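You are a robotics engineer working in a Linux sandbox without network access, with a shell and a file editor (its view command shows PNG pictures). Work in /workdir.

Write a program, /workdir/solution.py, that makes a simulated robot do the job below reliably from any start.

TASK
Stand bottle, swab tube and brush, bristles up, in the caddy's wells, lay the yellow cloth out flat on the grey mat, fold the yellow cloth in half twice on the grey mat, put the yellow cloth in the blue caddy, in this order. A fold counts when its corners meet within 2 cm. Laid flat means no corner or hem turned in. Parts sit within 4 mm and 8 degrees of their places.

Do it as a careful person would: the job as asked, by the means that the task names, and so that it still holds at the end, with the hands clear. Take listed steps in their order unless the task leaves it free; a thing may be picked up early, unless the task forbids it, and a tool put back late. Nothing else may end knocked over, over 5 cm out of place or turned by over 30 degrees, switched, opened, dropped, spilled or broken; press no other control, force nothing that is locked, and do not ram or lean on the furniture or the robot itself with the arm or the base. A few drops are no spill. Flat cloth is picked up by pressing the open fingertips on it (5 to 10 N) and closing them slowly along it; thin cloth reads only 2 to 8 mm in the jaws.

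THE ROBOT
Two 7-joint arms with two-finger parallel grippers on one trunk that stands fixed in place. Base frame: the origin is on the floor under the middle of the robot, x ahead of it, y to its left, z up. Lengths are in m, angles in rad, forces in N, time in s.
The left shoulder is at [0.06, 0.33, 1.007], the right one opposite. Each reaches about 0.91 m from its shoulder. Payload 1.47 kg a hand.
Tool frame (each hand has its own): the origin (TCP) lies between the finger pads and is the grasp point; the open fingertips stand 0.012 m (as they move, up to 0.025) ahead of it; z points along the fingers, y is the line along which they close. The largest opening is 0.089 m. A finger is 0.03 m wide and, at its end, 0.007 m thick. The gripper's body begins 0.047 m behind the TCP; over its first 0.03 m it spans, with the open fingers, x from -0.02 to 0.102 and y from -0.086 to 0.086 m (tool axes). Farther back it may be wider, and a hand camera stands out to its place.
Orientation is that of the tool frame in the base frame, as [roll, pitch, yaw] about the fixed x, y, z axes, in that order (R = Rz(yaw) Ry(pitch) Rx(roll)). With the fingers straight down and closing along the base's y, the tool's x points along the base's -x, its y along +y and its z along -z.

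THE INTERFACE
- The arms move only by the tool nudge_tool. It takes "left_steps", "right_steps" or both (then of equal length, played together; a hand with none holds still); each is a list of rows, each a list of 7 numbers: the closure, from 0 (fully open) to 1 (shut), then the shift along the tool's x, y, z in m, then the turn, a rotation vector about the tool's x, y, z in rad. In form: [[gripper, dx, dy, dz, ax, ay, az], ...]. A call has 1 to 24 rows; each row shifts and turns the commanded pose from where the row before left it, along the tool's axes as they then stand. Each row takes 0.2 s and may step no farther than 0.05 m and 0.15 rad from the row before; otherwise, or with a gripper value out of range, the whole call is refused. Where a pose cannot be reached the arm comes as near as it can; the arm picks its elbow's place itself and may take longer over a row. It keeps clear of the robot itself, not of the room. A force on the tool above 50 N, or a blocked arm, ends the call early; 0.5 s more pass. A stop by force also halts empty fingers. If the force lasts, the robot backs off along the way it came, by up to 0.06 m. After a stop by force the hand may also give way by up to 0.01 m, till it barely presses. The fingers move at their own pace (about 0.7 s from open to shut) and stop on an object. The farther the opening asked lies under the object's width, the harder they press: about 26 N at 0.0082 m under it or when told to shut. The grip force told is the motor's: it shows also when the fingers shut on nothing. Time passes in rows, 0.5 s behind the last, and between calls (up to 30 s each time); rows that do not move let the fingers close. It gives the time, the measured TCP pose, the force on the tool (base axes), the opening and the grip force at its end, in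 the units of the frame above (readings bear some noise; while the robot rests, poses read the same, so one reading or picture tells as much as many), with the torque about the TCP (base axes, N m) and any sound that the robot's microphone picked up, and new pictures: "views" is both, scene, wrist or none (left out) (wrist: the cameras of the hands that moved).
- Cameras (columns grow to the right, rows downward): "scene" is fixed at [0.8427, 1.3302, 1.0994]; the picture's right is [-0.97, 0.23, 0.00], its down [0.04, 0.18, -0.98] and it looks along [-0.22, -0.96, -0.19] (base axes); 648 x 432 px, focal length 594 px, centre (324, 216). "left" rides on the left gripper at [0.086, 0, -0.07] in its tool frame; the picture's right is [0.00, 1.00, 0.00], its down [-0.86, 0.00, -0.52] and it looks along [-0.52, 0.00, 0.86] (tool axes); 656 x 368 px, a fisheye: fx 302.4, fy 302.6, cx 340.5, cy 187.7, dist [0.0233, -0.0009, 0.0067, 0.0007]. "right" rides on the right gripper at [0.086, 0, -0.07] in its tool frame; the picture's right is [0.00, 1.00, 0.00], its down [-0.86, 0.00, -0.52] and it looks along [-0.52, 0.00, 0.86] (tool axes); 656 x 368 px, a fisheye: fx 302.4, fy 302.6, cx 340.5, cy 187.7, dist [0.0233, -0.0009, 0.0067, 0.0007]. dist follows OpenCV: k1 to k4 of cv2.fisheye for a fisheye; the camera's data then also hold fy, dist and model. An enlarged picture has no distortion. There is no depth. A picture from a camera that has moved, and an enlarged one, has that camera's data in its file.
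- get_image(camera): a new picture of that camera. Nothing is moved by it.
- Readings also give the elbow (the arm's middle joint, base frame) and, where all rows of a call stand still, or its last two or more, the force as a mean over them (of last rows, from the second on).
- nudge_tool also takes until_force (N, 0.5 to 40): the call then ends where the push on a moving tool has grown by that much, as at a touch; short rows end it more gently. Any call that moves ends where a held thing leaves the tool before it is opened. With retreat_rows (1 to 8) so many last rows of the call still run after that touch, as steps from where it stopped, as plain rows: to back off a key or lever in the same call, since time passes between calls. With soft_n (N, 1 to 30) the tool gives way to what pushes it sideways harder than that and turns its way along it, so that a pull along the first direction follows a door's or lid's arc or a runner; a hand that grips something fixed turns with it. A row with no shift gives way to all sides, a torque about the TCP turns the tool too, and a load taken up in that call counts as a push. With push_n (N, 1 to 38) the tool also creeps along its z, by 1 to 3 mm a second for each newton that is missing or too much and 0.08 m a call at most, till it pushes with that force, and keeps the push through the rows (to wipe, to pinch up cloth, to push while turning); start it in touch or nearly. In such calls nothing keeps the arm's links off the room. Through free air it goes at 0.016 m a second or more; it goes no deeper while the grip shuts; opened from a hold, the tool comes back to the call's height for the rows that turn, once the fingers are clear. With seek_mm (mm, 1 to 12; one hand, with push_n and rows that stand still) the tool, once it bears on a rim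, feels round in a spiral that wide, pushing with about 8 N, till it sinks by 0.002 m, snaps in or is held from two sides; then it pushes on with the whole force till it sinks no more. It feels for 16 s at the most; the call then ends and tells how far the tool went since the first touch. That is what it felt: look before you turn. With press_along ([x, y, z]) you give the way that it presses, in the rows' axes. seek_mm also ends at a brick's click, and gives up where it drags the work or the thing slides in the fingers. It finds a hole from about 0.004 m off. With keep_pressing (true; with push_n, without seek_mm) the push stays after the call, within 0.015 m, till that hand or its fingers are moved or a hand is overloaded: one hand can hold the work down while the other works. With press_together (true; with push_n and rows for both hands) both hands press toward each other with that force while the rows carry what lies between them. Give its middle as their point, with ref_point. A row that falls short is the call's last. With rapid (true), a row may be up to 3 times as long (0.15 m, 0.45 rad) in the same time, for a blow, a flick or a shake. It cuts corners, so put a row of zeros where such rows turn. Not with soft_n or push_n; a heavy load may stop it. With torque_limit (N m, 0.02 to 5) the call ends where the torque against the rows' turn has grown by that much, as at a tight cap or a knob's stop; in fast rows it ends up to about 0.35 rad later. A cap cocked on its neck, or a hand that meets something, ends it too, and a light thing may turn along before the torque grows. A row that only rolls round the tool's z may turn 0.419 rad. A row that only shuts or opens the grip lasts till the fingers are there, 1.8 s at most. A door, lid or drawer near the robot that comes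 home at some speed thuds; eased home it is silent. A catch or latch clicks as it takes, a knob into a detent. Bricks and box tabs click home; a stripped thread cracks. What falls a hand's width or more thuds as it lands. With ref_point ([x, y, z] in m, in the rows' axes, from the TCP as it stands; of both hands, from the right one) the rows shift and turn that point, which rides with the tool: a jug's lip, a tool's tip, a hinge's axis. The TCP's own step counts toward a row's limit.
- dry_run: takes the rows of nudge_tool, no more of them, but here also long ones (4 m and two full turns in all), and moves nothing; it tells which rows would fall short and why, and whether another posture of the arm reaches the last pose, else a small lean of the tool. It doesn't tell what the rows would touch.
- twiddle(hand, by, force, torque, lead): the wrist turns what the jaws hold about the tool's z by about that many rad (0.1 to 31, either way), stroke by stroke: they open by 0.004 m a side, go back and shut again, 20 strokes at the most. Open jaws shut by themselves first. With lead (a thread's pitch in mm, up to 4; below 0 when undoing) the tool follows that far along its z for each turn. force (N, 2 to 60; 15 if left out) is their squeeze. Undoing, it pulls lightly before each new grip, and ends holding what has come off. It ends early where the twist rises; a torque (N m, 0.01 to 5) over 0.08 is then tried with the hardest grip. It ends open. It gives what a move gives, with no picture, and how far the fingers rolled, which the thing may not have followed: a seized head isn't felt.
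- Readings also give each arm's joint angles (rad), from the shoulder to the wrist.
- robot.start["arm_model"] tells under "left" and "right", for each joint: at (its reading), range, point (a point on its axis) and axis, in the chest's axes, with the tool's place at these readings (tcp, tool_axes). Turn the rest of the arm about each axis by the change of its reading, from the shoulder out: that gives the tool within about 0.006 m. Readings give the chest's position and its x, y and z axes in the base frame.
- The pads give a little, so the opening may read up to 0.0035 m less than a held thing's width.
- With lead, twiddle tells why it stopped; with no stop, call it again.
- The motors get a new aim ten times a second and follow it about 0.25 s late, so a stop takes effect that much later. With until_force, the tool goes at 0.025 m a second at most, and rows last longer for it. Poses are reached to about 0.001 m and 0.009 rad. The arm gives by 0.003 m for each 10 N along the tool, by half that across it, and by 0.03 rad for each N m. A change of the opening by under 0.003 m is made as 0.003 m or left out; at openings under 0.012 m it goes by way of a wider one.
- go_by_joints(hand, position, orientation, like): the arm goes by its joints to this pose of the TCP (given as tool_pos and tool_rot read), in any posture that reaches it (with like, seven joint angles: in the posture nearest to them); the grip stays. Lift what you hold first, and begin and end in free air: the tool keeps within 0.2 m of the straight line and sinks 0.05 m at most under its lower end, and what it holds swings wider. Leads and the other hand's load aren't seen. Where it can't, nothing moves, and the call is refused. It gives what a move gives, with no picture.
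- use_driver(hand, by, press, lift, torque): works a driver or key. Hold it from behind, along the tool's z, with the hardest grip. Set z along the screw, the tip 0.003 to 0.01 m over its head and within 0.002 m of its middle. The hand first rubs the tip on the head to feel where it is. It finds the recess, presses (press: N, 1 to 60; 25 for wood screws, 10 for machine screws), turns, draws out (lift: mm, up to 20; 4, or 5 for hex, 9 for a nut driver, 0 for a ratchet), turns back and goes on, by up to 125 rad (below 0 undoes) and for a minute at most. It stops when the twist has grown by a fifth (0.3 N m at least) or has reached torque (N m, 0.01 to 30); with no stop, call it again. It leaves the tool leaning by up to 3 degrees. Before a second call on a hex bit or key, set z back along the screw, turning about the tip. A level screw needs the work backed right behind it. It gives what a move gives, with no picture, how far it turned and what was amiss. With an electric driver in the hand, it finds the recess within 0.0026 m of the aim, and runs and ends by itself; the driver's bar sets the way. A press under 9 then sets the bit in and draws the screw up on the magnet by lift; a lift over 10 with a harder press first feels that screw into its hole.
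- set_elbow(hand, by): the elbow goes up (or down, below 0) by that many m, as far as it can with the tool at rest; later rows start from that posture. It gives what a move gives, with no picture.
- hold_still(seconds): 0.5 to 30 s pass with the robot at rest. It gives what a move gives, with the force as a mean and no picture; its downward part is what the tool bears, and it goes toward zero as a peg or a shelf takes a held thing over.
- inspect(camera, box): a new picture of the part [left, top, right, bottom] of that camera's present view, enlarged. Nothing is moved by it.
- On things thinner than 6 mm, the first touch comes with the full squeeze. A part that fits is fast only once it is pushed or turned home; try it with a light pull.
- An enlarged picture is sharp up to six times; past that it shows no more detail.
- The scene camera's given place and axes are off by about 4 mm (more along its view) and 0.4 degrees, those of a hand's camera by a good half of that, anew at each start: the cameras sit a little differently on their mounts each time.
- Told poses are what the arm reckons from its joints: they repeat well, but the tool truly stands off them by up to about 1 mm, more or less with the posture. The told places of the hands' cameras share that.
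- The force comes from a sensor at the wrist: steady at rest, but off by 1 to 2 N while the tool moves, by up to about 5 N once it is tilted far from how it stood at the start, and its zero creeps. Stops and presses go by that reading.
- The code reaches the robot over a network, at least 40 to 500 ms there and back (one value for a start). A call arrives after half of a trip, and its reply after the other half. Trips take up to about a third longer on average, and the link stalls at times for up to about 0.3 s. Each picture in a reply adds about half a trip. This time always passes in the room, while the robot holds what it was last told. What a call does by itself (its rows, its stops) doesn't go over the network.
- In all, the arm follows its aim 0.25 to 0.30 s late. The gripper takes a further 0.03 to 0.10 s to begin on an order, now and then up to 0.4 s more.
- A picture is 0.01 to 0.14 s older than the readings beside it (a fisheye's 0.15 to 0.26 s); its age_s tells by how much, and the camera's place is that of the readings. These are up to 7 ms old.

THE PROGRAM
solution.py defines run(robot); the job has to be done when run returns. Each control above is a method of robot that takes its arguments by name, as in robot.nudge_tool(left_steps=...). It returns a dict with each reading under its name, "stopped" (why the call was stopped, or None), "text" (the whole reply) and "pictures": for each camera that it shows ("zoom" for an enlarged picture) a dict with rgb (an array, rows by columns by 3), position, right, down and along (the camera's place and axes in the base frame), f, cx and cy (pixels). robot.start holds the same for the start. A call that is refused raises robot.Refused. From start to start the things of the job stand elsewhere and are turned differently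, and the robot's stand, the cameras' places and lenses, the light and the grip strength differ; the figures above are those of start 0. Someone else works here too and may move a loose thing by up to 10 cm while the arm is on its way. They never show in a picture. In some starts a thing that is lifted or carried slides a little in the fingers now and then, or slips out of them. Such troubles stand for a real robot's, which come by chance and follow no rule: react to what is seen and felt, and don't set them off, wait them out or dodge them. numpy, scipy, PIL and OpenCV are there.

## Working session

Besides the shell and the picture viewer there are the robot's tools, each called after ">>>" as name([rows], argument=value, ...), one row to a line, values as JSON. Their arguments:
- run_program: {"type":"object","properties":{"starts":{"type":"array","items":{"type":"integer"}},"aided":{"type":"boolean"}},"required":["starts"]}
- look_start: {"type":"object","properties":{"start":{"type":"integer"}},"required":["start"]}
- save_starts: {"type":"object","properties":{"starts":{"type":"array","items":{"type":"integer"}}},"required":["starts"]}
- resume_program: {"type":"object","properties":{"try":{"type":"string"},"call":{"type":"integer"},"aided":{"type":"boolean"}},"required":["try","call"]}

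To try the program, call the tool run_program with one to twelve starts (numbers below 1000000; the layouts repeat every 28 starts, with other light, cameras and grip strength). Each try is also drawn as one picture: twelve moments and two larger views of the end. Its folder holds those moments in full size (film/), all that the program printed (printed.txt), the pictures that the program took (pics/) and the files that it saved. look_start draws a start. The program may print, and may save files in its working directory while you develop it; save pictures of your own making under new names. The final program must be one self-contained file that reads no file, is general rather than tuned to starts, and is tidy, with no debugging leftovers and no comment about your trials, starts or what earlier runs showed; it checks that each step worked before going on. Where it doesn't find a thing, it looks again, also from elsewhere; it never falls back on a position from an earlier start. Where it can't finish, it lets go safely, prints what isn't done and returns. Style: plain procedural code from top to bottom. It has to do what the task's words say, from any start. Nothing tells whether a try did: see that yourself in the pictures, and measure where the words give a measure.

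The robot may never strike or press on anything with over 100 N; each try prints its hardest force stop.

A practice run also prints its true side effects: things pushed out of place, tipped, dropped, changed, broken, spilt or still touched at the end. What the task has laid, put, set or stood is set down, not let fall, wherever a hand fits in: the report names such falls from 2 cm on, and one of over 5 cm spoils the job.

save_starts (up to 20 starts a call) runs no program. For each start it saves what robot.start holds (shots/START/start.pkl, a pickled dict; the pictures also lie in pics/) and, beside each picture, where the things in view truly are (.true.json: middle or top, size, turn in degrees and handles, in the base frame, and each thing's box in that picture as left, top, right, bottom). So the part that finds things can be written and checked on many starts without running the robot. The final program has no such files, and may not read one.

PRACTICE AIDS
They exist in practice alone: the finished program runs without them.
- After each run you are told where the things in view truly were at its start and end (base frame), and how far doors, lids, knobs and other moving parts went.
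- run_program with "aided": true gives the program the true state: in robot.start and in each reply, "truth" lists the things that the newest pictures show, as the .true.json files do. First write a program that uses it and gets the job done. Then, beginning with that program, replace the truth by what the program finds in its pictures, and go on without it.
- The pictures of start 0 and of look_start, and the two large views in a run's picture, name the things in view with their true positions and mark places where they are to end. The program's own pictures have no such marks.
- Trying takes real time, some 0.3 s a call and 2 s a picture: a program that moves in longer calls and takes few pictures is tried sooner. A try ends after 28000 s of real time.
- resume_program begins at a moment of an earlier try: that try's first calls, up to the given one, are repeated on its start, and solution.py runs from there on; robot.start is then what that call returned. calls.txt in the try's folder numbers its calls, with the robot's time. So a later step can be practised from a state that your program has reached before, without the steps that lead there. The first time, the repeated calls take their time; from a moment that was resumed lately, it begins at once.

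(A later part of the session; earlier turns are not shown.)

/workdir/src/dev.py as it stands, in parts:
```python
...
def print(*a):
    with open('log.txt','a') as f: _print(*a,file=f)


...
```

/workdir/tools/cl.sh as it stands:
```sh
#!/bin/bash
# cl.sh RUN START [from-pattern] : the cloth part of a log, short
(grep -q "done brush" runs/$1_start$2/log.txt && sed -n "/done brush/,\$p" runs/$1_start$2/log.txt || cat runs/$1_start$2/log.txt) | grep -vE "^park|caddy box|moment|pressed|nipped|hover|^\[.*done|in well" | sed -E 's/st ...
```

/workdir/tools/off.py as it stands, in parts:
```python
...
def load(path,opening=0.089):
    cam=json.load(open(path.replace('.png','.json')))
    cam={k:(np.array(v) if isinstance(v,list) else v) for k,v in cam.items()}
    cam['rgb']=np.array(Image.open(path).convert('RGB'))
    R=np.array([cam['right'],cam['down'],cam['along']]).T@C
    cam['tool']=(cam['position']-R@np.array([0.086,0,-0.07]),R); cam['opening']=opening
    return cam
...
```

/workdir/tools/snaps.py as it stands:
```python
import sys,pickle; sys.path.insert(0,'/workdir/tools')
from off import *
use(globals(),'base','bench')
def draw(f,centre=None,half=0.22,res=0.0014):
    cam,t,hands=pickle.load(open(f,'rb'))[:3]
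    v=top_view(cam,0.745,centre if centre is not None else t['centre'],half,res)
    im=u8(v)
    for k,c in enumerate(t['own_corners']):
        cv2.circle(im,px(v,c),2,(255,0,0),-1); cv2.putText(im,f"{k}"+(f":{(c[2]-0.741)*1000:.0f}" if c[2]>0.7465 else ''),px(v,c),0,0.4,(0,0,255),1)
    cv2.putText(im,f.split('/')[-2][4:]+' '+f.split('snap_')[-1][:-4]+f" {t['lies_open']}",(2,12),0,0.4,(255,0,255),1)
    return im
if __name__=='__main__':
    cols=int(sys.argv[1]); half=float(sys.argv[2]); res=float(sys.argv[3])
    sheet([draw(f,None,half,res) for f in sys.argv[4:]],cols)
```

View /workdir/out/t.jpg

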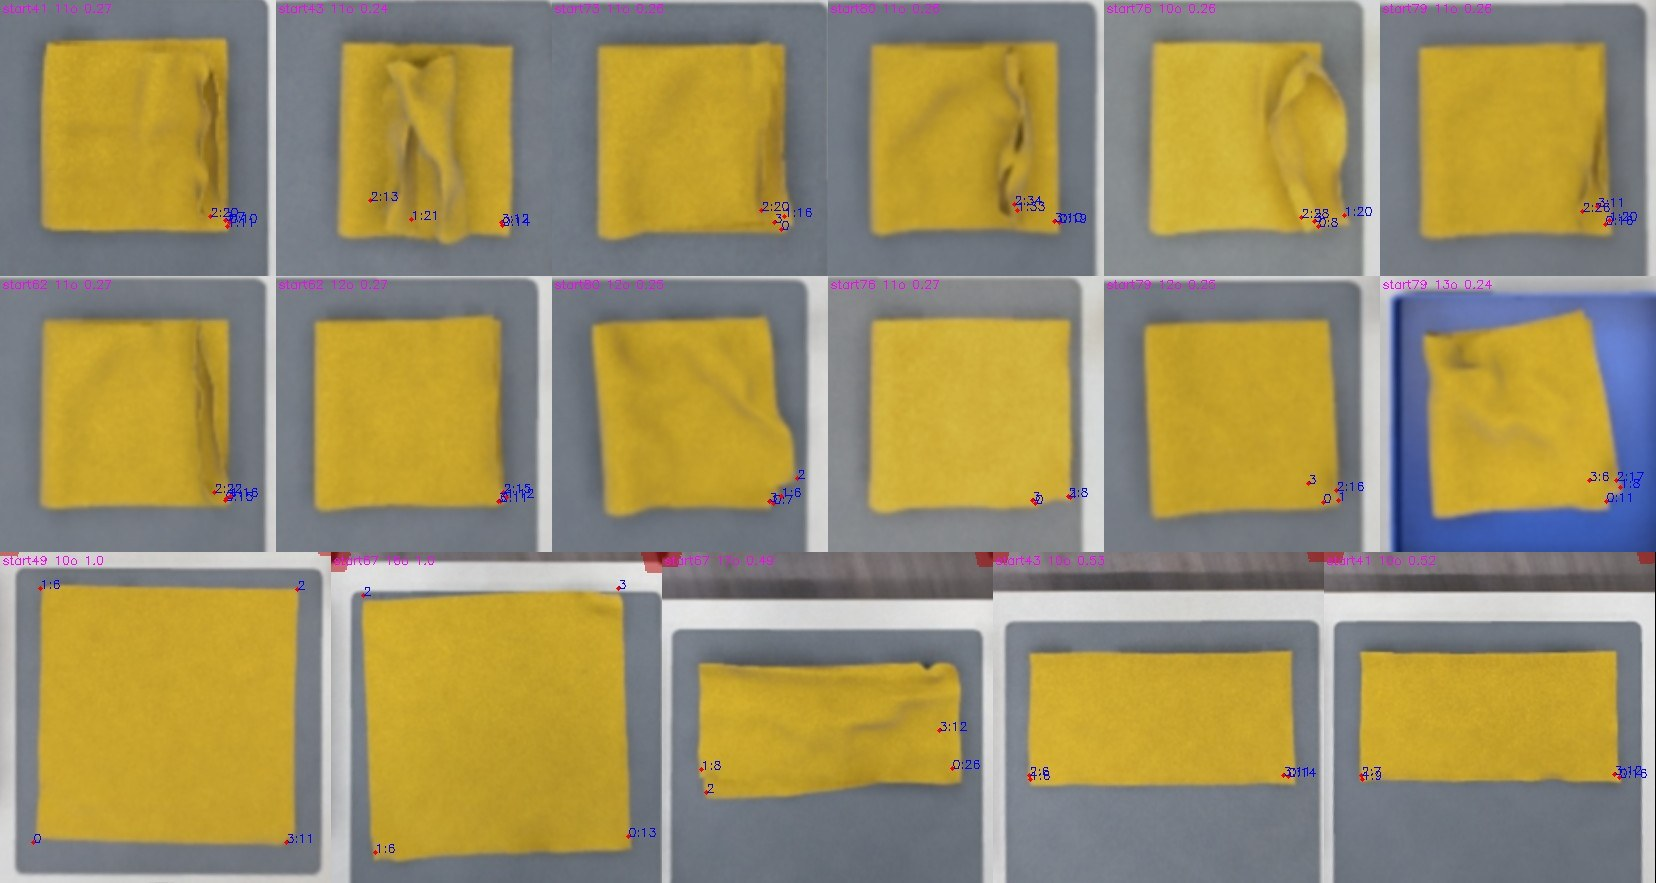

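```bash
cd /workdir; for n in 33 58; do echo == $n; bash tools/cl.sh 086 $n 170 | sed -n '/@laid/,$p' | grep -vE "LOOK|^\[" | head -36; done; grep -E "hover|first|wanted|teased" runs/086_start47/log.txt | cut -c1-120 | head -8; ls runs/086_start33/ runs/086_start58 | tr '\n' ' '
```

```text
== 33
 @laid [[811,216,6],[841,-56,10],[578,-48,18],[612,200,11]] 
 @06o [[811,216,6],[841,-56,10],[559,-56,23],[605,191,3]] 
 flat? [.294 0.294 .278 0.203 ] dent .036 skew .004 margin .020 [7.3, 1.1, 5.6, 5.2]
 gaps [0.009 0.017 0.032 0.031]
 strokes [([ -3., -10.]), ([ 0., -19.]), ([45., 2.]), ([-51., -0.])]
 @07o [[855,218,6],[844,-73,8],[559,-58,21],[605,191,3]] 
 flat? [.296 .295 .295 .243] dent .037 skew .023 margin .020 [6.2, 1.4, 2.7, 5.3]
 gaps [0.006 0.003 0.004 0.032]
 unhook [.566 .233]
 @08o [[858,205,4],[772,-75,8],[495,-2,1],[596,230,3]] 
 flat? [0.255 .294 .298 .305] dent .031 skew .036 margin -.039 [1.9, 0.6, 1.4, 4.8]
 gaps [ 0.003 0.005 -0.002 0.031]
 strokes [([ 51., -51.]), ([65., 13.]), ([-9., 25.]), ([-4., 1.])]
 @09o [[856,221,4],[803,-66,7],[513,-18,1],[596,225,3]] 
 flat? [.257 .301 .296 .299] dent .034 skew .034 margin -.020 [1.3, 0.8, 1.5, 5.0]
 gaps [ 0.003 0.003 -0.001 0.03 ]
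 unhook [.566 .273]
 @10o [[858,216,5],[799,-70,8],[509,-16,1],[592,225,3]] 
 flat? [.257 .301 .298 .304] dent .033 skew .032 margin -.024 [1.5, 1.1, 1.5, 4.9]
 gaps [ 0.003 -0. -0.002 0.029]
 strokes [([ 36., -35.]), ([39., 9.]), ([-9., 15.]), ([-2., 10.])]
 @11o [[854,224,4],[801,-66,8],[512,-17,1],[592,225,3]] 
 flat? [.256 0.301 .299 .300] dent .033 skew .032 margin -.022 [1.4, 1.2, 1.4, 5.0]
 gaps [ 0.003 0.001 -0.001 0.03 ]
 sweep [.563 .273]
 @12o [[841,241,4],[786,-48,8],[497,4,1],[581,245,3]] 
 flat? [.253 .301 .299 .307] dent .035 skew .030 margin -.037 [1.7, 1.3, 1.3, 4.5]
 gaps [ 0.003 0.001 -0.002 0.029]
 strokes [([ 50., -56.]), ([ 51., -13.]), ([ 8., -9.]), ([18., -7.])]
 @13o [[849,233,4],[786,-46,8],[497,7,1],[588,246,3]] 
 flat? [0.254 .301 .291 .306] dent .035 skew .033 margin -.036 [1.5, 0.9, 1.7, 4.8]
 gaps [ 0.003 0.003 -0.001 0.03 ]
 unhook [.557 .297]
 @14o [[849,235,4],[785,-51,7],[497,8,1],[584,247,3]] 
 flat? [.255 .301 .297 .306] dent .034 skew .030 margin -.036 [1.5, 0.9, 1.6, 4.6]
 gaps [ 0.003 0.001 -0.002 0.029]
== 58
 @laid [[851,214,10],[839,-79,8],[582,-50,44],[582,190,3]] 
 @06o [[851,214,10],[839,-79,8],[545,-70,4],[581,190,3]] 
 flat? [.302 .296 0.299 .254] dent .034 skew .037 margin .012 [1.1, 1.0, 1.3, 7.7]
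 gaps [-0. 0.003 0.001 0.03 ]
 strokes [([2., 3.]), ([3., 1.]), ([-2., 0.]), ([-45., 4.])]
 @07o [[808,249,9],[838,-45,8],[546,-73,5],[539,190,3]] 
 flat? [.276 .292 .300 .291] dent .020 skew .021 margin -.003 [1.7, 1.0, 1.0, 7.0]
 gaps [ 0.003 0.002 -0. 0.021]
 unhook [.517 .217]
 @08o [[809,250,8],[829,-45,7],[532,-65,4],[516,219,1]] 
 flat? [.285 .300 .299 .295] dent .013 skew .018 margin -.009 [1.2, 1.0, 0.9, 5.1]
 gaps [ 0. 0.002 -0.001 0.013]
 strokes [([26., 3.]), ([24., -2.]), ([25., -3.]), ([22., 16.])]
 @09o [[833,245,7],[828,-51,7],[533,-50,4],[537,235,3]] 
 flat? [.284 0.298 0.3 0.299 ] dent .014 skew .022 margin .002 [1.1, 0.9, 1.4, 5.1]
 gaps [ 0.001 0.003 -0.002 0.013]
 unhook [.538 .243]
 @10o [[833,244,8],[817,-53,8],[520,-39,3],[536,250,3]] 
 flat? [.288 .300 .302 .300] dent .010 skew .014 margin -.009 [1.2, 1.1, 1.4, 3.9]
 gaps [ 0.001 0. -0.003 0.008]
 strokes [([22., -8.]), ([19., -8.]), ([ 16., -12.]), ([18., 2.])]
 @11o [[848,232,7],[816,-54,8],[521,-31,3],[553,256,3]] 
 flat? [.288 .300 .292 .299] dent .010 skew .018 margin -.009 [1.3, 1.1, 1.7, 4.1]
 gaps [ 0.002 0.004 -0.002 0.011]
 sweep [.553 .262]
 @12o [[845,237,8],[815,-55,8],[520,-29,3],[550,264,2]] 
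 flat? [.295 .300 .298 0.303 ] dent .005 skew .009 margin -.010 [1.2, 0.9, 1.5, 1.8]
 gaps [ 0.001 0.001 -0.002 0.005]
 strokes [([ 23., -18.]), ([21., -5.]), ([ 3., -5.]), ([ 7., -14.])]
 @13o [[845,236,8],[815,-55,8],[520,-29,3],[550,264,2]] 
 flat? [.294 .299 .298 .302] dent .005 skew .009 margin -.010 [1.1, 1.1, 1.5, 2.1]
 gaps [ 0.001 0.002 -0.001 0.005]
 strokes [([ 23., -18.]), ([22., -5.]), ([ 3., -4.]), ([ 7., -14.])]
 @14o [[848,232,8],[815,-55,8],[520,-28,3],[553,263,2]] 
 flat? [.294 .300 .294 .302] dent .006 skew .011 margin -.010 [1.2, 1.0, 1.7, 2.0]
 gaps [ 0.001 0.003 -0. 0.007]
  first [0.6239 0.4473] 1.5 1 c3:2
  @teased open 0.41 top 0.794 [[768,434,2],[838,348,16],[743,275,4],[568,490,1]] 
   wanted [0.5691 0.4907]
   hover left [0.5691 0.4907] [ 0.0031 -0.0375] 0.0
  first [0.5693 0.494 ] 1.6 1 c3:4
  @teased open 0.43 top 0.79 [[767,435,2],[837,383,16],[714,274,3],[554,505,1]] 
   wanted [0.5512 0.5103]
   hover left [0.5512 0.5103] [ 0.0781 -0.0046] 0.0
runs/086_start33/: calls.txt film film.png log.txt pics printed.txt snap_01o.pkl snap_02p.pkl snap_03k.pkl snap_04k.pkl snap_05p.pkl snap_06o.pkl snap_07o.pkl snap_08o.pkl snap_09o.pkl snap_10o.pkl snap_11o.pkl snap_12o.pkl snap_13o.pkl snap_14o.pkl snap_15o.pkl solution.py  runs/086_start58: calls.txt film film.png log.txt pics printed.txt snap_01o.pkl snap_02p.pkl snap_03k.pkl snap_04p.pkl snap_05p.pkl snap_06o.pkl snap_07o.pkl snap_08o.pkl snap_09o.pkl snap_10o.pkl snap_11o.pkl snap_12o.pkl snap_13o.pkl snap_14o.pkl snap_15o.pkl solution.py 
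```

```bash
cd /workdir; R=runs/086_start; python3 tools/snaps.py 5 0.23 0.0014 ${R}33/snap_0{6,7,8,9}o.pkl ${R}33/snap_12o.pkl ${R}58/snap_0{6,7,8}o.pkl ${R}58/snap_1{2,5}o.pkl ${R}47/snap_0{2p,4p}.pkl ${R}47/snap_0{1o,3o,5o}.pkl; grep -E "@|LOOK" ${R}58/log.txt | tail -3 | cut -c1-150;  grep -E "hover" ${R}47/log.txt | cut -c1-90 | sed -n '3,6p'; cat src/base.py | sed -n '/^def tip_ahead/,/^$/p;/^def lean/,/^$/p;/^def jaws/,/^$/p;/^def closure/,/^$/p'
```

```text
  @15o open 1.0 top 0.749 [[847,232,8],[815,-54,7],[520,-28,3],[553,263,2]] 
LOOK folds 0 area 1.007 t=356
  @end open 1.0 top 0.749 [[847,232,8],[815,-54,7],[520,-28,3],[553,263,2]] 
   hover left [0.5474 0.5145] [ 0.0836 -0.0091] 0.0
   hover left [0.5466 0.5182] [ 0.0826 -0.011 ] 0.0
   hover left [0.5464 0.5186] [ 0.0842 -0.0122] 0.0
   hover left [0.5459 0.5203] [ 0.0842 -0.0141] 0.0
def lean(heading, tilt):
    """Tool axes with the camera toward heading, the fingers leaning that way by tilt and closing level."""
    return rotv([0, 0, heading]) @ rotv([0, -tilt, 0]) @ np.diag([1.0, -1.0, -1.0])

def tip_ahead(opening):
    """How far the fingertips stand ahead of the TCP."""
    return float(np.interp(opening, [0, 0.022, 0.045, 0.067, OPEN], [0.0246, 0.025, 0.0236, 0.0195, 0.0123]))

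def closure(opening):
    return 1 - opening / OPEN

def jaws(hands, to, rows=1, **options):
    """Bring the closure of one hand, or of several, to a value in so many rows."""
    steps = {}
    for h in [hands] if isinstance(hands, str) else hands:
        steps[h] = [[g, 0, 0, 0, 0, 0, 0] for g in np.linspace(GRIP[h], to, rows + 1)[1:]]
        GRIP[h] = to
    return play(steps, **options)
```

View /workdir/out/t.jpg

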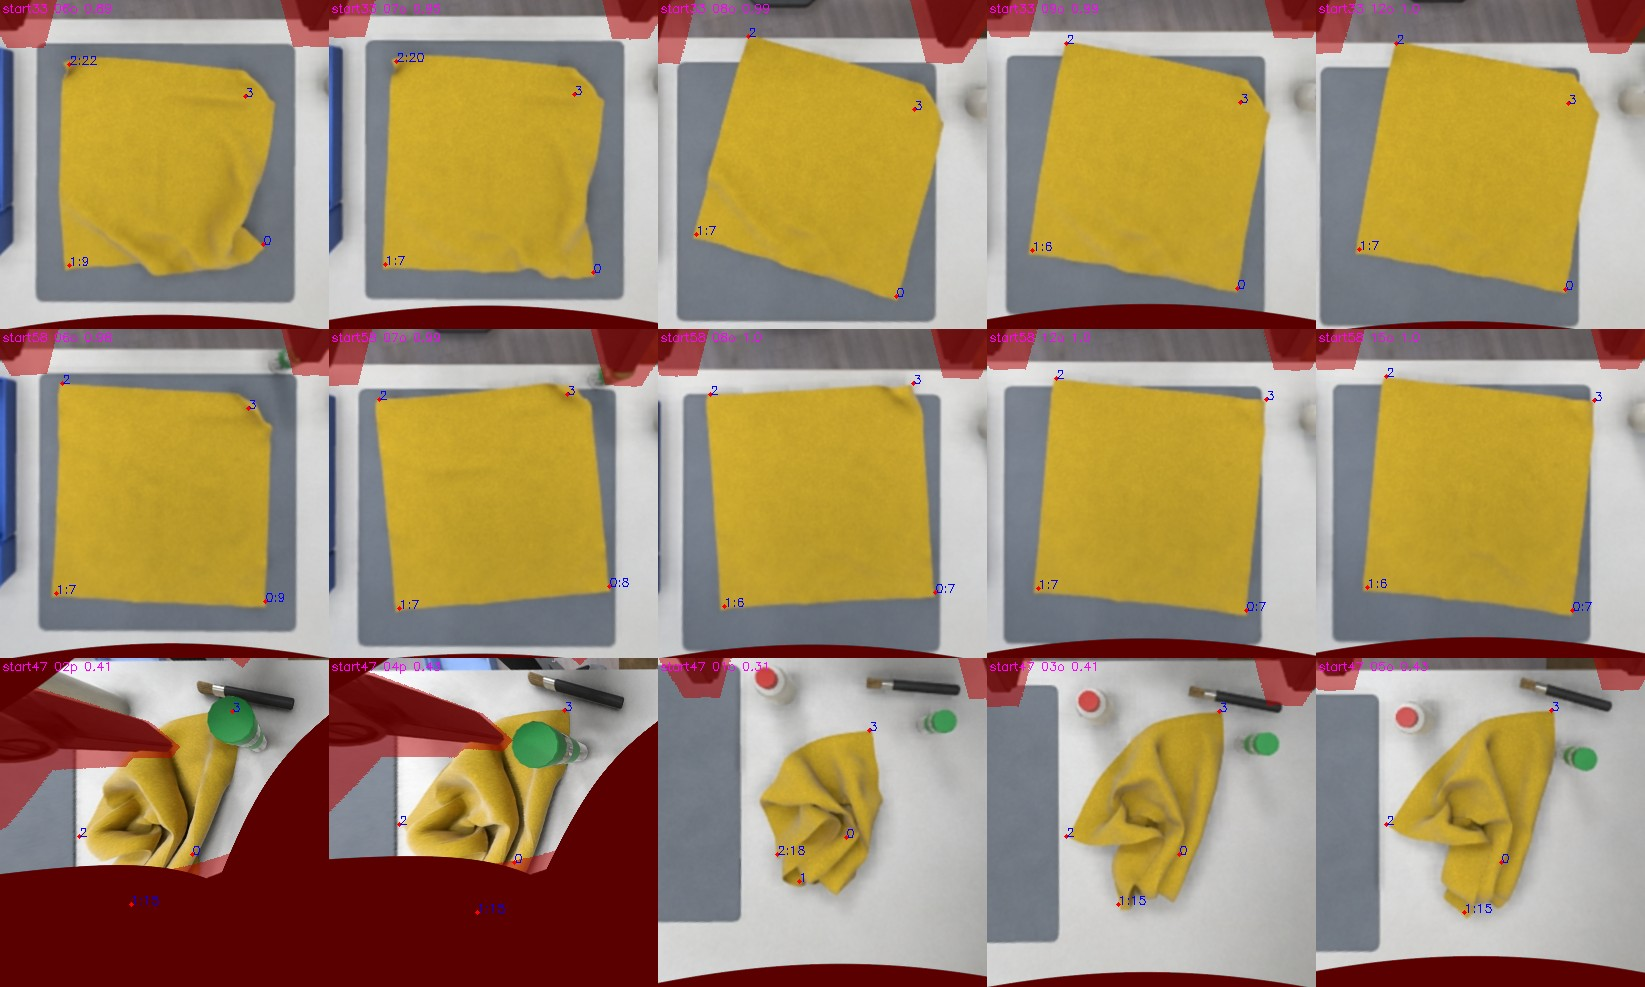

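```bash
cd /workdir; for n in 33 58 76 41 79; do echo == $n; grep -E "first|teased|wanted|hover|pressed|nipped|@0[2-5]|kite|span" runs/086_start$n/log.txt | sed -E 's/stop= \| //; s/open [0-9.]* top [0-9.]* //; s/ gf=.*//' | cut -c1-130 | head -18; done | grep -v "kite" | head -80; cat tools/corner.py | head -20
```

```text
== 33
  first [0.6342 0.4266] 2.2 1 c3:20
  @teased [[776,456,1],[844,364,26],[767,307,1],[593,437,2]] 
   wanted [0.5657 0.4411]
  @02p [[776,456,1],[844,364,26],[767,307,1],[593,437,2]] 
   hover left [0.5657 0.4411] [-0.0013 -0.002 ] 0.0
[28.7] pressed l p=[0.5799 0.4367 0.7662] w=0.0381
[31.0] nipped l p=[0.5982 0.433  0.7668] w=0.0024
  @03k [[715,142,4],[694,-38,9],[667,166,3],[760,282,5]] {'02': 54}
  @04k [[710,10,3],[725,-45,11],[550,95,3],[771,235,11]] {'01': 58}
== 58
  first [0.6431 0.4568] 1.2 1 c3:3
  @teased [[787,470,1],[835,350,1],[795,357,4],[585,464,1]] {'12': 41}
   wanted [0.5756 0.4751]
  @02p [[787,470,1],[835,350,1],[795,357,4],[585,464,1]] {'12': 41}
   hover left [0.5756 0.4751] [-0.002  -0.0003] 0.0
[29.6] pressed l p=[0.5882 0.4711 0.7758] w=0.0384
[31.9] nipped l p=[0.6064 0.4682 0.7666] w=0.0023
  @03k [[731,50,3],[665,-25,3],[572,104,3],[728,282,1]] 
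  @04p [[731,50,3],[665,-25,3],[572,104,3],[728,282,1]] 
   hover right [0.5741 0.1032] [-0.0063 -0.0004] 0.0
[59.2] pressed r p=[0.5828 0.1083 0.767 ] w=0.0384
[61.5] nipped r p=[0.6005 0.1147 0.7679] w=0.0000
== 76
  first [0.6206 0.4023] 5.4 1 c3:16
  @teased [[779,417,1],[842,332,23],[758,269,1],[561,443,1]] 
   wanted [0.5548 0.4261]
  @02p [[779,417,1],[842,332,23],[758,269,1],[561,443,1]] 
   hover left [0.5548 0.4261] [0.0007 0.0089] 0.0
[33.6] pressed l p=[0.5692 0.4305 0.7706] w=0.0376
[36.1] nipped l p=[0.588  0.4241 0.7657] w=0.0024
  @03k [[716,114,3],[797,-46,10],[557,116,3],[749,288,10]] 
  @04p [[716,114,3],[797,-46,10],[557,116,3],[749,288,10]] 
   hover right [0.559  0.1169] [-0.0012  0.0001] 0.0
[65.8] pressed r p=[0.5732 0.1184 0.7665] w=0.0384
[68.3] nipped r p=[0.591  0.1216 0.7672] w=0.0020
   span 0.247 pull 1.75
== 41
  first [0.6427 0.4471] 2.2 1 c3:2
  @teased [[803,413,1],[843,292,1],[761,293,1],[588,498,1]] 
   wanted [0.5817 0.4814]
  @02p [[803,413,1],[843,292,1],[761,293,1],[588,498,1]] 
   hover left [0.5817 0.4814] [0.0041 0.0184] 0.0
[33.7] pressed l p=[0.598  0.4935 0.7718] w=0.0384
[36.1] nipped l p=[0.6156 0.4851 0.7673] w=0.0020
  @03k [[689,106,6],[667,-59,7],[617,49,11],[737,291,9]] 
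  @04k [[727,30,3],[769,-32,7],[563,24,3],[747,240,17]] 
== 79
  first [0.6463 0.4645] 3.1 1 c3:4
  @teased [[810,427,1],[833,347,31],[774,350,54],[586,509,1]] {'12': 63}
   wanted [0.5868 0.5014]
  @02p [[810,427,1],[833,347,31],[774,350,54],[586,509,1]] {'12': 63}
   hover left [0.5868 0.5014] [-0.0028  0.0081] 0.0
[31.1] pressed l p=[0.5981 0.5034 0.7776] w=0.0388
[33.4] nipped l p=[0.6131 0.4936 0.7655] w=0.0000
  @03p [[810,427,1],[833,347,31],[774,350,54],[591,505,1]] {'12': 63}
   hover left [0.5841 0.5096] [ 0.0067 -0.0021] 0.0
[43.5] pressed l p=[0.6075 0.4978 0.7635] w=0.0452
[46.2] nipped l p=[0.6255 0.4883 0.7654] w=0.0028
  @04k [[733,144,3],[671,5,3],[559,112,3],[736,292,14]] 
  @05p [[733,144,3],[671,5,3],[559,112,3],[736,292,14]] 
   hover right [0.5627 0.1117] [-0.0025 -0.0014] 0.0
import sys,pickle; sys.path.insert(0,'/workdir/tools')
from off import *
use(globals(),'base','bench')
k=int(sys.argv[1]); cols=int(sys.argv[2]); ims=[]
for f in sys.argv[3:]:
    cam,t,hands=pickle.load(open(f,'rb'))[:3]
    c=np.array(t['own_corners']); mid=np.array(t['centre'])
    v=top_view(cam,0.745,c[k,:2]+0.015*unit(mid[:2]-c[k,:2]),0.05,0.0004); im=u8(v)
    im=np.clip((im.astype(float)-60)*1.5,0,255).astype(np.uint8)
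    cv2.circle(im,px(v,c[k]),2,(255,0,0),-1)
    ideal=c[(k+1)%4]+c[(k-1)%4]-c[(k+2)%4]
    cv2.putText(im,f.split('/')[-2][4:]+' '+f.split('snap_')[-1][:-4]+f" z{(c[k,2]-.74)*1000:.0f} d{1000*(0.4214-norm(c[k,:2]-c[(k+2)%4,:2])):.0f}",(2,12),0,0.4,(255,0,255),1); ims.append(im)
sheet(ims,cols)
```

```bash
cd /workdir; grep -A1 "DRAW FAILED" runs/086_start49/log.txt | cut -c1-700; for n in 49 67 43 73 76 80; do sed -n '/LOOK folds 1/,$p' runs/086_start$n/log.txt | grep -E "pressed|nipped|moment" | head -8 | sed -E 's/stop= \| //; s/gf=[0-9.]* //; s/.*moment.*tipz/tipz/' | tr '\n' ' ' | cut -c1-420; echo; done; sed -n '/^def play/,/^def pose/p' src/base.py | head -60
```

```text
[277.3] DRAW FAILED stop= | l p=[0.6533 0.1377 0.863 ] w=0.0031 gf=27.3 F=[-2.2, -0.2, -2.5] | r p=[0.5714 0.1219 0.8736] w=0.0037 gf=28.0 F=[3.6, 1.4, 0.1]
    [([-0.688, 0.969, 1.098, 1.648, -0.267, 0.855, 0.267], array([0.6559, 0.1843, 0.7891])), ([-2.051, -1.372, 3.007, 0.471, 2.189, -1.133, -1.833], array([0.5731, 0.1753, 0.7959]))] time: 277.3
[267.8] pressed l p=[ 0.6527 -0.0493  0.7668] w=0.0490 F=[1.8, 0.2, 4.8] tipz 0.744 [267.8] pressed r p=[ 0.5656 -0.0469  0.7683] w=0.0493 F=[-2.4, 1.1, 6.3] tipz 0.756 [271.0] nipped l p=[ 0.6509 -0.0286  0.7685] w=0.0031 F=[-1.3, -2.0, 8.3] tipz 0.744 [271.0] nipped r p=[ 0.5683 -0.024   0.7691] w=0.0037 F=[0.7, -0.2, 7.0] tipz 0.756 

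[479.1] pressed l p=[ 0.6799 -0.0479  0.7671] w=0.0492 F=[2.3, 1.0, 4.2] tipz 0.7444 [479.1] pressed r p=[ 0.5825 -0.0465  0.7679] w=0.0496 F=[-4.3, -1.4, 7.4] tipz 0.7556 [481.8] nipped l p=[ 0.6771 -0.0278  0.769 ] w=0.0036 F=[-0.4, -2.7, 7.2] tipz 0.7445 [481.8] nipped r p=[ 0.5851 -0.0258  0.7691] w=0.0040 F=[0.2, -2.9, 6.1] tipz 0.7561 

[298.7] pressed l p=[ 0.6687 -0.051   0.766 ] w=0.0496 F=[1.5, 0.3, 5.0] tipz 0.7433 [298.7] pressed r p=[ 0.5752 -0.0516  0.7672] w=0.0496 F=[-5.9, -0.4, 9.0] tipz 0.755 [301.5] nipped l p=[ 0.6666 -0.0308  0.7689] w=0.0048 F=[-1.6, -2.5, 7.7] tipz 0.7443 [301.5] nipped r p=[ 0.5791 -0.0295  0.7681] w=0.0051 F=[-0.4, -1.3, 6.5] tipz 0.7552 

[315.0] pressed l p=[ 0.6644 -0.0505  0.7671] w=0.0490 F=[0.9, 0.3, 4.5] tipz 0.7443 [315.0] pressed r p=[ 0.5742 -0.0503  0.7679] w=0.0493 F=[-4.9, -0.7, 8.2] tipz 0.7556 [317.8] nipped l p=[ 0.6615 -0.0311  0.769 ] w=0.0050 F=[-1.9, -3.5, 7.7] tipz 0.7444 [317.8] nipped r p=[ 0.5762 -0.0266  0.77  ] w=0.0047 F=[-0.7, -0.2, 6.6] tipz 0.7569 

[287.3] pressed l p=[ 0.6654 -0.0501  0.7661] w=0.0488 F=[2.0, -0.1, 4.9] tipz 0.7432 [287.3] pressed r p=[ 0.5734 -0.0501  0.7675] w=0.0492 F=[-3.4, -1.6, 6.7] tipz 0.7553 [290.2] nipped l p=[ 0.664  -0.0303  0.7681] w=0.0060 F=[-0.4, -2.6, 7.1] tipz 0.7435 [290.2] nipped r p=[ 0.5769 -0.0284  0.7695] w=0.0084 F=[0.3, -3.9, 8.8] tipz 0.7564 

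[296.3] pressed l p=[ 0.662  -0.0475  0.7668] w=0.0492 F=[1.3, 0.4, 4.6] tipz 0.744 [296.3] pressed r p=[ 0.5725 -0.048   0.7678] w=0.0492 F=[-2.6, 0.2, 6.5] tipz 0.7555 [298.9] nipped l p=[ 0.6594 -0.0285  0.7687] w=0.0065 F=[-1.5, -3.5, 7.2] tipz 0.7441 [298.9] nipped r p=[ 0.5746 -0.0258  0.7686] w=0.0072 F=[1.7, -2.2, 6.7] tipz 0.7555 

def play(rows, **options):
    """Play rows for one or both hands; returns why they were stopped, or None."""
    total = len(next(iter(rows.values())))
    size = int(np.ceil(total / np.ceil(total / 24)))
    for k in range(0, total, size):
        part = {h + "_steps": np.array(rows[h][k:k + size], float).tolist() for h in rows}
        if call("nudge_tool", **part, **options)["stopped"]:
            break
    return NOW["stopped"]


def move(paths, step=0.045, turn=0.14, rest=0, **options):
    """Follow paths, hand -> [(position, axes), ...]; two hands pass their n-th poses together."""
    at = {h: pose(h) for h in paths}
    rows = {h: [] for h in paths}
    for k in range(max(len(path) for path in paths.values())):
        goal = {h: path[min(k, len(path) - 1)] for h, path in paths.items()}
        spin = {h: Rot.from_matrix(at[h][1].T @ goal[h][1]).as_rotvec() for h in paths}
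        n = int(max(max(norm(goal[h][0] - at[h][0]) / step, norm(spin[h]) / turn) for h in paths)) + 1
        for h in paths:
            p, R = at[h]
            for _ in range(n):
                rows[h].append([GRIP[h], *(R.T @ (goal[h][0] - p) / n), *(spin[h] / n)])
                R = R @ rotv(spin[h] / n)
            at[h] = goal[h]
    for h in paths:
        rows[h] += [[GRIP[h], 0, 0, 0, 0, 0, 0]] * rest
    return play(rows, **options)


def go(hand, p, R=None, **options):
    return move({hand: [(p, pose(hand)[1] if R is None else R)]}, **options)


def shift(hand, by, **options):
    return go(hand, pose(hand)[0] + by, **options)


def jaws(hands, to, rows=1, **options):
    """Bring the closure of one hand, or of several, to a value in so many rows."""
    steps = {}
    for h in [hands] if isinstance(hands, str) else hands:
        steps[h] = [[g, 0, 0, 0, 0, 0, 0] for g in np.linspace(GRIP[h], to, rows + 1)[1:]]
        GRIP[h] = to
    return play(steps, **options)


def within_reach(hand, p, R):
    """p, drawn toward the shoulder as far as the arm needs."""
    p = vec(p)
    while spare_reach(hand, p, R) < 0.012 and norm((p - SHOULDER[hand])[:2]) > 0.3:
        p[:2] -= 0.004 * toward(outward(hand, p))
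    return p


def twist(hand, p, R):
    """How far the camera's side is turned from pointing away from the shoulder."""
    return wrap(bearing(np.cross(UP, R[:, 1])) - outward(hand, p))
```

```bash
cd /workdir; grep -A12 "DRAW FAILED" runs/086_start49/log.txt | cut -c1-300 | tail -11; tail -5 runs/086_start49/calls.txt | cut -c1-400; grep -n "277" runs/086_start49/calls.txt | cut -c1-600; for r in runs/0[78]*; do grep -l "DRAW FAILED" $r/log.txt 2>/dev/null; done | wc -l;  for r in runs/0[78]*; do grep -A2 -E "^\[.*raised l" $r/log.txt 2>/dev/null | grep -A1 "DRAW FAILED" | tr '\n' ' ' | sed -E 's/gf=[^|]*//g' | cut -c1-330 | sed "s|^|$r |"; done
```

```text
left_tool_pos: [0.6533, 0.1377, 0.863]
left_tool_rot: [2.515, 0.005, -0.024]
left_ft_force: [-2.2, -0.2, -2.5]
left_moment: [-0.35, 0.22, -0.14]
left_gripper_width: 0.0031
left_gripper_force: 27.3
left_joint angles: [-0.688, 0.969, 1.098, 1.648, -0.267, 0.855, 0.267]
left_elbow: [0.2871, 0.4561, 1.1529]
right_tool_pos: [0.5714, 0.1219, 0.8736]
right_tool_rot: [2.66, -0.948, 0.384]
righ
134 291.8 s go_by_joints
135 294.6 s nudge_tool
136 299.7 s go_by_joints
137 302.8 s nudge_tool
138 302.9 s get_image
128:128 277.3 s nudge_tool
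14
```

```bash
cd /workdir; sed -n '/^def travel/,/^def /p;/^def posture/,/^def /p;/^def spare_reach/,/^def /p' src/base.py src/bench.py; grep -n "^def " src/base.py src/bench.py | cut -d: -f3 | tr '\n' ' '; python3 -c "
import pickle
m=pickle.load(open('shots/0/start.pkl','rb'))['arm_model']
for h in m: print(h,[j['range'] for j in m[h]['joints']] if 'joints' in m[h] else m[h])"
```

```text
def spare_reach(hand, p, R):
    """How far the arm is from being stretched out at this tool pose."""
    back = p - 0.247 * R[:, 2] - SHOULDER[hand]
    return 0.649 - norm(back - 0.076 * unit(back - (back @ R[:, 2]) * R[:, 2]))


def tip_ahead(opening):
def travel(hand, p, R, over=0.17, **options):
    """Go to a pose by a way that keeps the TCP so far over the bench between its ends."""
    p0, R0 = pose(hand)
    z = WORLD["table"] + over
    way = [(within_reach(hand, vec(p0[:2], z), R0), R0)] if p0[2] < z - 0.005 else []
    high = within_reach(hand, vec(p[:2], max(p[2], z)), R)
    last = [(p, R)] if norm(p - high) > 0.001 else []
    if abs(twist(hand, p, R)) < 1.7 and abs(twist(hand, p, R) - twist(hand, p0, R0)) < 2.4:
        if move({hand: way + [(high, R)] + last}, **options) or norm(pose(hand)[0] - p) < 0.01:
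            return NOW["stopped"]
        print('travel fell short', hand, pose(hand)[0], p, NOW[hand + "_joint angles"])  # DEV
        p0, R0 = pose(hand)
        way = [(within_reach(hand, vec(p0[:2], z), R0), R0)] if p0[2] < z - 0.005 else []
    if way:
        move({hand: way})
    unwind(hand, high, R)
    return move({hand: [(p, R)]}, **options)


def view_pose(hand, xy, height, heading=None):
def vec(*parts) def norm(v) def unit(v) def toward(angle) def bearing(v) def wrap(angle) def cross(a, b) def rotv(v) def lean(heading, tilt) def outward(hand, xy) def spare_reach(hand, p, R) def tip_ahead(opening) def tip_drop(R, opening) def closure(opening) def gap_to_segment(p, a, b) def call(name, **args) def pose(hand) def width(hand) def play(rows, **options) def move(paths, step=0.045, turn=0.14, rest=0, **options) def go(hand, p, R=None, **options) def shift(hand, by, **options) def jaws(hands, to, rows=1, **options) def within_reach(hand, p, R) def twist(hand, p, R) def unwind(hand, p, R, wrist=None) def travel(hand, p, R, over=0.17, **options) def view_pose(hand, xy, height, heading=None) def park_pose(hand) def park(hand, plain=False) def other(hand) def make_room(hand, xy) def picture(hand) def corrected(cam, error) def look(hand, xy, height, heading=None) def project(cam, points) def clear_view(cam) def balanced(cam) def top_view(cam, z, centre, half, res) def places(view, mask) def sample(view, layer, xy) def coloured(view, colour) def patches(view, mask, least) def opened(view, mask, size) def box_of(points) def rim_contrast(view, shade, middles, radius) def blue_shade(view) def spot_wells(cam) def fit_well(cam, guess, radius, within=0.008) def survey_poses(hand) def find_caddy(hand="right") def calibrate_on_wells(hand="right") def tray() def find_wells_again(hand="right")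 def fit_mat(cam) def find_mat(hand="right") def on_mat(x, y) def feel_height(hand, xy) left {'at': [1.53816, -0.6819, -1.26467, 1.89874, -0.64839, 1.50046, -2.73319], 'range': [[-3.05433, 3.05433], [-2.02458, 2.05949], [-3.05433, 3.05433], [-0.05236, 3.15905], [-3.05433, 3.05433], [-1.65806, 3.10669], [-3.05433, 3.05433]], 'point': [[0.06, 0.33, 0.0], [0.06, 0.33, 0.0], [0.054, 0.5146, 0.2275], [0.1044, 0.5039, 0.2375], [0.4406, 0.4098, 0.2751], [0.4406, 0.4098, 0.2751], [0.5105, 0.3799, 0.1781]], 'axis': [[0.0, 0.0, -1.0], [0.9995, 0.0326, 0.0], [0.0205, -0.6299, -0.7764], [0.2771, 0.7498, -0.6009], [-0.916, 0.3949, 0.0703], [0.396, 0.9183, 0.0019], [-0.0008, -0.0017, 1.0]], 'slides': [False, False, False, False, False, False, False], 'tcp': [0.5106, 0.3801, 0.0283], 'tool_axes': [[-1.0, -0.0013, -0.0008], [-0.0013, 1.0, 0.0017], [0.0008, 0.0017, -1.0]]}
right {'at': [0.44872, 0.12095, 0.23859, 1.66504, -0.02932, 1.35961, -2.45044], 'range': [[-3.05433, 3.05433], [-2.02458, 2.05949], [-3.05433, 3.05433], [-0.05236, 3.15905], [-3.05433, 3.05433], [-1.65806, 3.10669], [-3.05433, 3.05433]], 'point': [[0.06, -0.33, 0.0], [0.06, -0.33, 0.0], [0.0918, -0.3147, 0.2909], [0.1321, -0.2815, 0.2847], [0.4039, -0.0593, 0.2885], [0.4039, -0.0593, 0.2885], [0.4624, -0.0108, 0.1915]], 'axis': [[0.0, 0.0, 1.0], [-0.4338, 0.901, 0.0], [0.1087, 0.0523, 0.9927], [-0.6329, 0.7737, 0.0285], [0.7529, 0.6237, -0.21], [-0.6379, 0.7701, -0.0002], [-0.0001, -0.0004, -1.0]], 'slides': [False, False, False, False, False, False, False], 'tcp': [0.4624, -0.0109, 0.0417], 'tool_axes': [[-1.0, -0.0006, 0.0001], [-0.0006, 1.0, -0.0004], [-0.0001, -0.0004, -1.0]]}
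```

```bash
cd /workdir; sed -n '/^def unwind/,/^def travel/p;/^def park_pose/,/^def picture/p' src/base.py; for r in runs/0[678]*; do grep -h -A1 "DRAW FAILED" $r/log.txt 2>/dev/null | tr '\n' ' ' | sed -E 's/gf=[^|]*//g; s/array//g; s/time.*//' | cut -c1-330 | sed "s|^|${r#runs/} |"; echo -n; done | grep -v "w=0.0000" | cut -c1-330 | tail -8; cat runs/08*/log.txt | grep -c "travel fell"
```

```text
def unwind(hand, p, R, wrist=None):
    """Go to a pose by the joints, the elbow up and the wrist's joints near the given angles, or else untwisted."""
    like = [-SIGN[hand] * outward(hand, p), 0.1, 0.0, 2.0, *(wrist or (0.0, 0.8, SIGN[hand] * twist(hand, p, R)))]
    try:
        call("go_by_joints", hand=hand, position=p.tolist(), orientation=Rot.from_matrix(R).as_euler("xyz").tolist(), like=like)
    except RIG["robot"].Refused as why:
        print('   refused', why)  # DEV
        go(hand, p, R)


def travel(hand, p, R, over=0.17, **options):
def park_pose(hand):
    xy = vec(0.50, 0.50 if hand == "left" else -0.36)
    return vec(xy, WORLD["table"] + 0.26), lean(0, LOOK_TILT)


def park(hand, plain=False):
    """Send a hand to its own side; its arm is untwisted there if asked, or if it needs it."""
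    if norm(pose(hand)[0] - park_pose(hand)[0]) > 0.02:
        travel(hand, *park_pose(hand))
    joints = NOW[hand + "_joint angles"]
    print('park', hand, joints)  # DEV
    if plain or max(abs(joints[2]), abs(joints[4]), abs(joints[6])) > 1.6:
        unwind(hand, *park_pose(hand))


def other(hand):
    return "right" if hand == "left" else "left"


def make_room(hand, xy):
    """Send the other hand away if it is near where this one is going."""
    if gap_to_segment(pose(other(hand))[0][:2], pose(hand)[0][:2], xy[:2]) < 0.36:
        park(other(hand))


# ---------------------------------------------------------------- pictures

def picture(hand):
078_start13 [158.3] DRAW FAILED stop= | l p=[0.6247 0.1041 0.9729] w=0.0028 | r p=[0.5978 0.0203 1.2682] w=0.0020 
078_start17 [184.3] DRAW FAILED stop= | l p=[0.6396 0.1024 0.9962] w=0.0027 | r p=[0.596  0.0222 1.2628] w=0.0020 
078_start19 [91.1] DRAW FAILED stop= | l p=[0.4993 0.4997 1.0002] w=0.0500 | r p=[ 0.6156 -0.0042  0.9746] w=0.0020 | l p=[0.4993 0.4996 1.0001] w=0.0500 | r p=[ 0.6201 -0.0044  0.9781] w=0.0020 
078_start20 [155.8] DRAW FAILED stop= | l p=[0.6526 0.1353 0.9703] w=0.0020 | r p=[0.5992 0.0192 1.2665] w=0.0020 
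078_start5 [94.9] DRAW FAILED stop= | l p=[0.4996 0.4999 1.0008] w=0.0495 | r p=[ 0.6139 -0.0025  0.9686] w=0.0020 | l p=[0.4994 0.4999 1.0008] w=0.0495 | r p=[ 0.6185 -0.0027  0.972 ] w=0.0020 
078_start8 [165.5] DRAW FAILED stop= | l p=[0.656  0.1846 1.0335] w=0.0019 | r p=[0.615  0.0687 1.2644] w=0.0024 
083_start43 [133.1] DRAW FAILED stop=stopped in row 18 (right hand): the held thing left the tool; the comm | l p=[0.7866 0.2074 0.9682] w=0.0013 | r p=[ 0.7855 -0.0536  0.9688] w=0.0003 
086_start49 [277.3] DRAW FAILED stop= | l p=[0.6533 0.1377 0.863 ] w=0.0031 | r p=[0.5714 0.1219 0.8736] w=0.0037 
26
```

```bash
cd /workdir; grep -h -A1 "^def " src/old_cloth_move{8,9,10,11,12}.py | grep -A1 -E "def (tidy|untuck|shake|roll|unroll|flick|sweep|cure|mend|free|turn_out|rub)" | sort -u | cut -c1-200; cat src/c32.py src/c30.py src/c27.py | cut -c1-220; ls runs | sed 's/_.*//' | uniq -c | tail -32 | tr '\n' ' '
```

```text
    """Lift the cloth by its top layer and put it down on the mat, so that it falls open in a new way."""
--
def shake_out(view):
def state():
    view = find_cloth(); snap('o'); square = fit_square(view)
    corners=[tip_near(view["tips"], corner, 0.07) for corner in corners_of(square)]; lies_flat(view,corners,1); print('  blunt',blunt_corners(view,square))
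    return view, square, corners

def run(robot):
    dev_begin(robot); t0=_tm.time(); K=1
    VAR.update(over=0.07,view=lambda tag: side_view(tag,vec(truth('cloth')['own_corners'][K]),0.07))
    cloth_only(0.08); WORLD.update(heap=np.zeros((0,4)), cloth=vec(0.7,0.08))
    view,square,corners=state()
    unhook(square, vec(truth('cloth')['own_corners'][K][:2]))
    view,square,corners=state()
    smooth(square,corners); VAR['view']('stroked'); view,square,corners=state()
    print('real',_tm.time()-t0)
def run(robot):
    dev_begin(robot); t0=_tm.time(); VAR.update(place=0.055,uo=0.034,uc=0.01)
    cloth_only(0.08); WORLD.update(heap=np.zeros((0,4)), cloth=vec(0.65,0.08))
    view=find_cloth(); snap('o'); lies_folded(view,1)
    fold_across(view,0.044)
    c=vec(0.72,0.22,0.755); side_view('folded',c+[-0.05,0,0],0.11)
    view=find_cloth(); snap('o'); lies_folded(view,2)
    middle, ahead, left, size = folded_box(view)
    pat("left", middle + (size[0] / 2 - 0.017) * ahead + (size[1] / 2 - 0.009) * left, left, 0.015); side_view('patted',c+[-0.05,0,0],0.11)
    for d in (0.02,0.05):
        uncurl("left", middle + (size[0] / 2 - d) * ahead + (size[1] / 2 - 0.009) * left, left); side_view('uncurled',c+[-0.05,0,0],0.11)
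    view=find_cloth(); snap('o'); lies_folded(view,2)
    print('real',_tm.time()-t0)
def run(robot):
    dev_begin(robot); t0=_tm.time()
    cloth_only(0); VAR.update(limit=170,short=0.007,cycles=0,twos=0)
    park('left',True); park('right',True)
    try:
        put_cloth_away()
    except Trouble as e:
        print('TROUBLE',e)
    print('real',_tm.time()-t0,NOW['time'])

def fold_lengthwise(square): raise Trouble('FLAT')
_eh=expose_hem
def expose_hem(view):
    VAR['cycles']+=1
    if VAR['cycles']>1: raise Trouble('dev limit')
    return _eh(view)
_lo=lay_out
def lay_out(away):
    VAR['twos']+=1
    return _lo(away)
_pinch=pinch
def pinch(*a):
    if VAR['twos']: raise Trouble('second TWO')
    return _pinch(*a)
      1 054       1 055       1 056       1 057       1 058      12 059       1 060       1 061       1 062       1 063       1 064       1 065       1 066       1 067       1 068       1 069       1 070      12 071       4 072       4 073       2 074       6 075      10 076      10 077      12 078      12 079       1 080       1 081      12 083       1 084       1 085      12 086 
```

```bash
cd /workdir; grep -ho "^def [a-z_]*" solution.py | sort -u > /tmp/now.txt; for d in runs/0[5-8]*; do f=$d/solution.py; [ -f $f ] && grep -h -A1 "^def " $f | paste - - - 2>/dev/null | while IFS= read -r l; do n=$(echo "$l" | grep -o "^def [a-z_]*"); grep -qx "$n" /tmp/now.txt || echo "$l"; done; done 2>/dev/null | grep '"""' | sed -E 's/\s+/ /g' | sort -u | grep -iE "tuck|under|curl|corner" | cut -c1-230 | head -40; cat runs/084*/log.txt | cut -c1-170 | head -30
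```

```text
def blunt_corners(view, square): """The corners of a cloth that lies open whose tips are turned in, each as the middle of its fold and the way outward.""" --
def expose_hem(view): """Get a free hem out of a heap: hang the cloth from a corner, take it near the opposite one too and lay it down doubled. --
def level(hand, slant, dip=0.0): """Tool axes with the camera underneath and the fingers about level, slanted toward the other arm.""" --
def level_pose(hand, xy, z, slant, rolled=1.0, dip=0.0): """A tool pose with about level fingers, slanted toward the other arm; fully rolled, it has the camera underneath.""" --
def likely_corner(view): """The point of the outline that is likeliest to be near a corner and easy to reach, and the way into the cloth from it.""" --
def lowest_corner(cams, at, rise): """The hanging cloth's lowest corner in three pictures: its tip and the points of its two hems so much higher; or None.""" --
def lowest_corner(cams, at, rise): """The hanging cloth's lowest tip in several pictures, and for each the two points of its outline so much higher; or None.""" --
def lowest_corner(cams, at, rise=0.055): """The hanging cloth's lowest corner in two pictures: its tip and the points of its two hems so much higher; or None.""" --
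def swing(pivot): """Draw the corner in the left hand round the other end of its hem, till that hem runs across the robot's front.""" --
def take_hanging(hand, hung, by_hem): """Take the cloth that hangs from the other hand by the faces of its lowest corner, or of a hem beside that. It leaves no crease. --
def take_hanging(hand, hung, z, by_hem): """Take the hanging cloth by the faces of its lowest corner, about at z, or of a hem beside that, which leaves no crease. --
def uncurl(hand, xy, way): """Sweep a curled-up hem flat along way till a finger stands on it at xy, and bend its crease back between the fingers.""" --
def untuck(hand, xy, way): """Fold a corner whose tip is turned under back over the cloth, which brings that tip to the top, and wipe it open.""" --
  @01o open 0.98 top 0.754 [[865,213,6],[840,-58,6],[591,-92,3],[576,195,3]] 
   flat? [0.2781 0.2537 0.2956 0.2836] dent 0.0272 skew 0.0174 margin 0.0100 [2.7, 3.4, 0.9, 3.4]
  blunt []
  @out open 0.99 top 0.754 [[913,211,9],[878,-57,7],[629,-87,3],[620,198,3]] 
  @out open 0.99 top 0.754 [[913,211,9],[878,-57,7],[629,-87,3],[620,198,3]] 
  @back open 1.0 top 0.75 [[866,211,6],[854,-69,3],[577,-89,3],[570,201,3]] 
  @back open 1.0 top 0.75 [[866,211,6],[854,-69,3],[577,-89,3],[570,201,3]] 
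park left [0.026, -0.351, -0.436, 2.47, 0.154, 0.496, -0.546]
  @02o open 1.0 top 0.75 [[866,211,6],[854,-69,3],[577,-89,3],[570,201,3]] 
   flat? [0.2838 0.2941 0.2666 0.2895] dent 0.0249 skew 0.0172 margin 0.0117 [1.8, 4.7, 1.0, 1.6]
  blunt [(array([ 0.8553, -0.0712]), array([ 0.7284, -0.6851]))]
real 72.30671787261963
```

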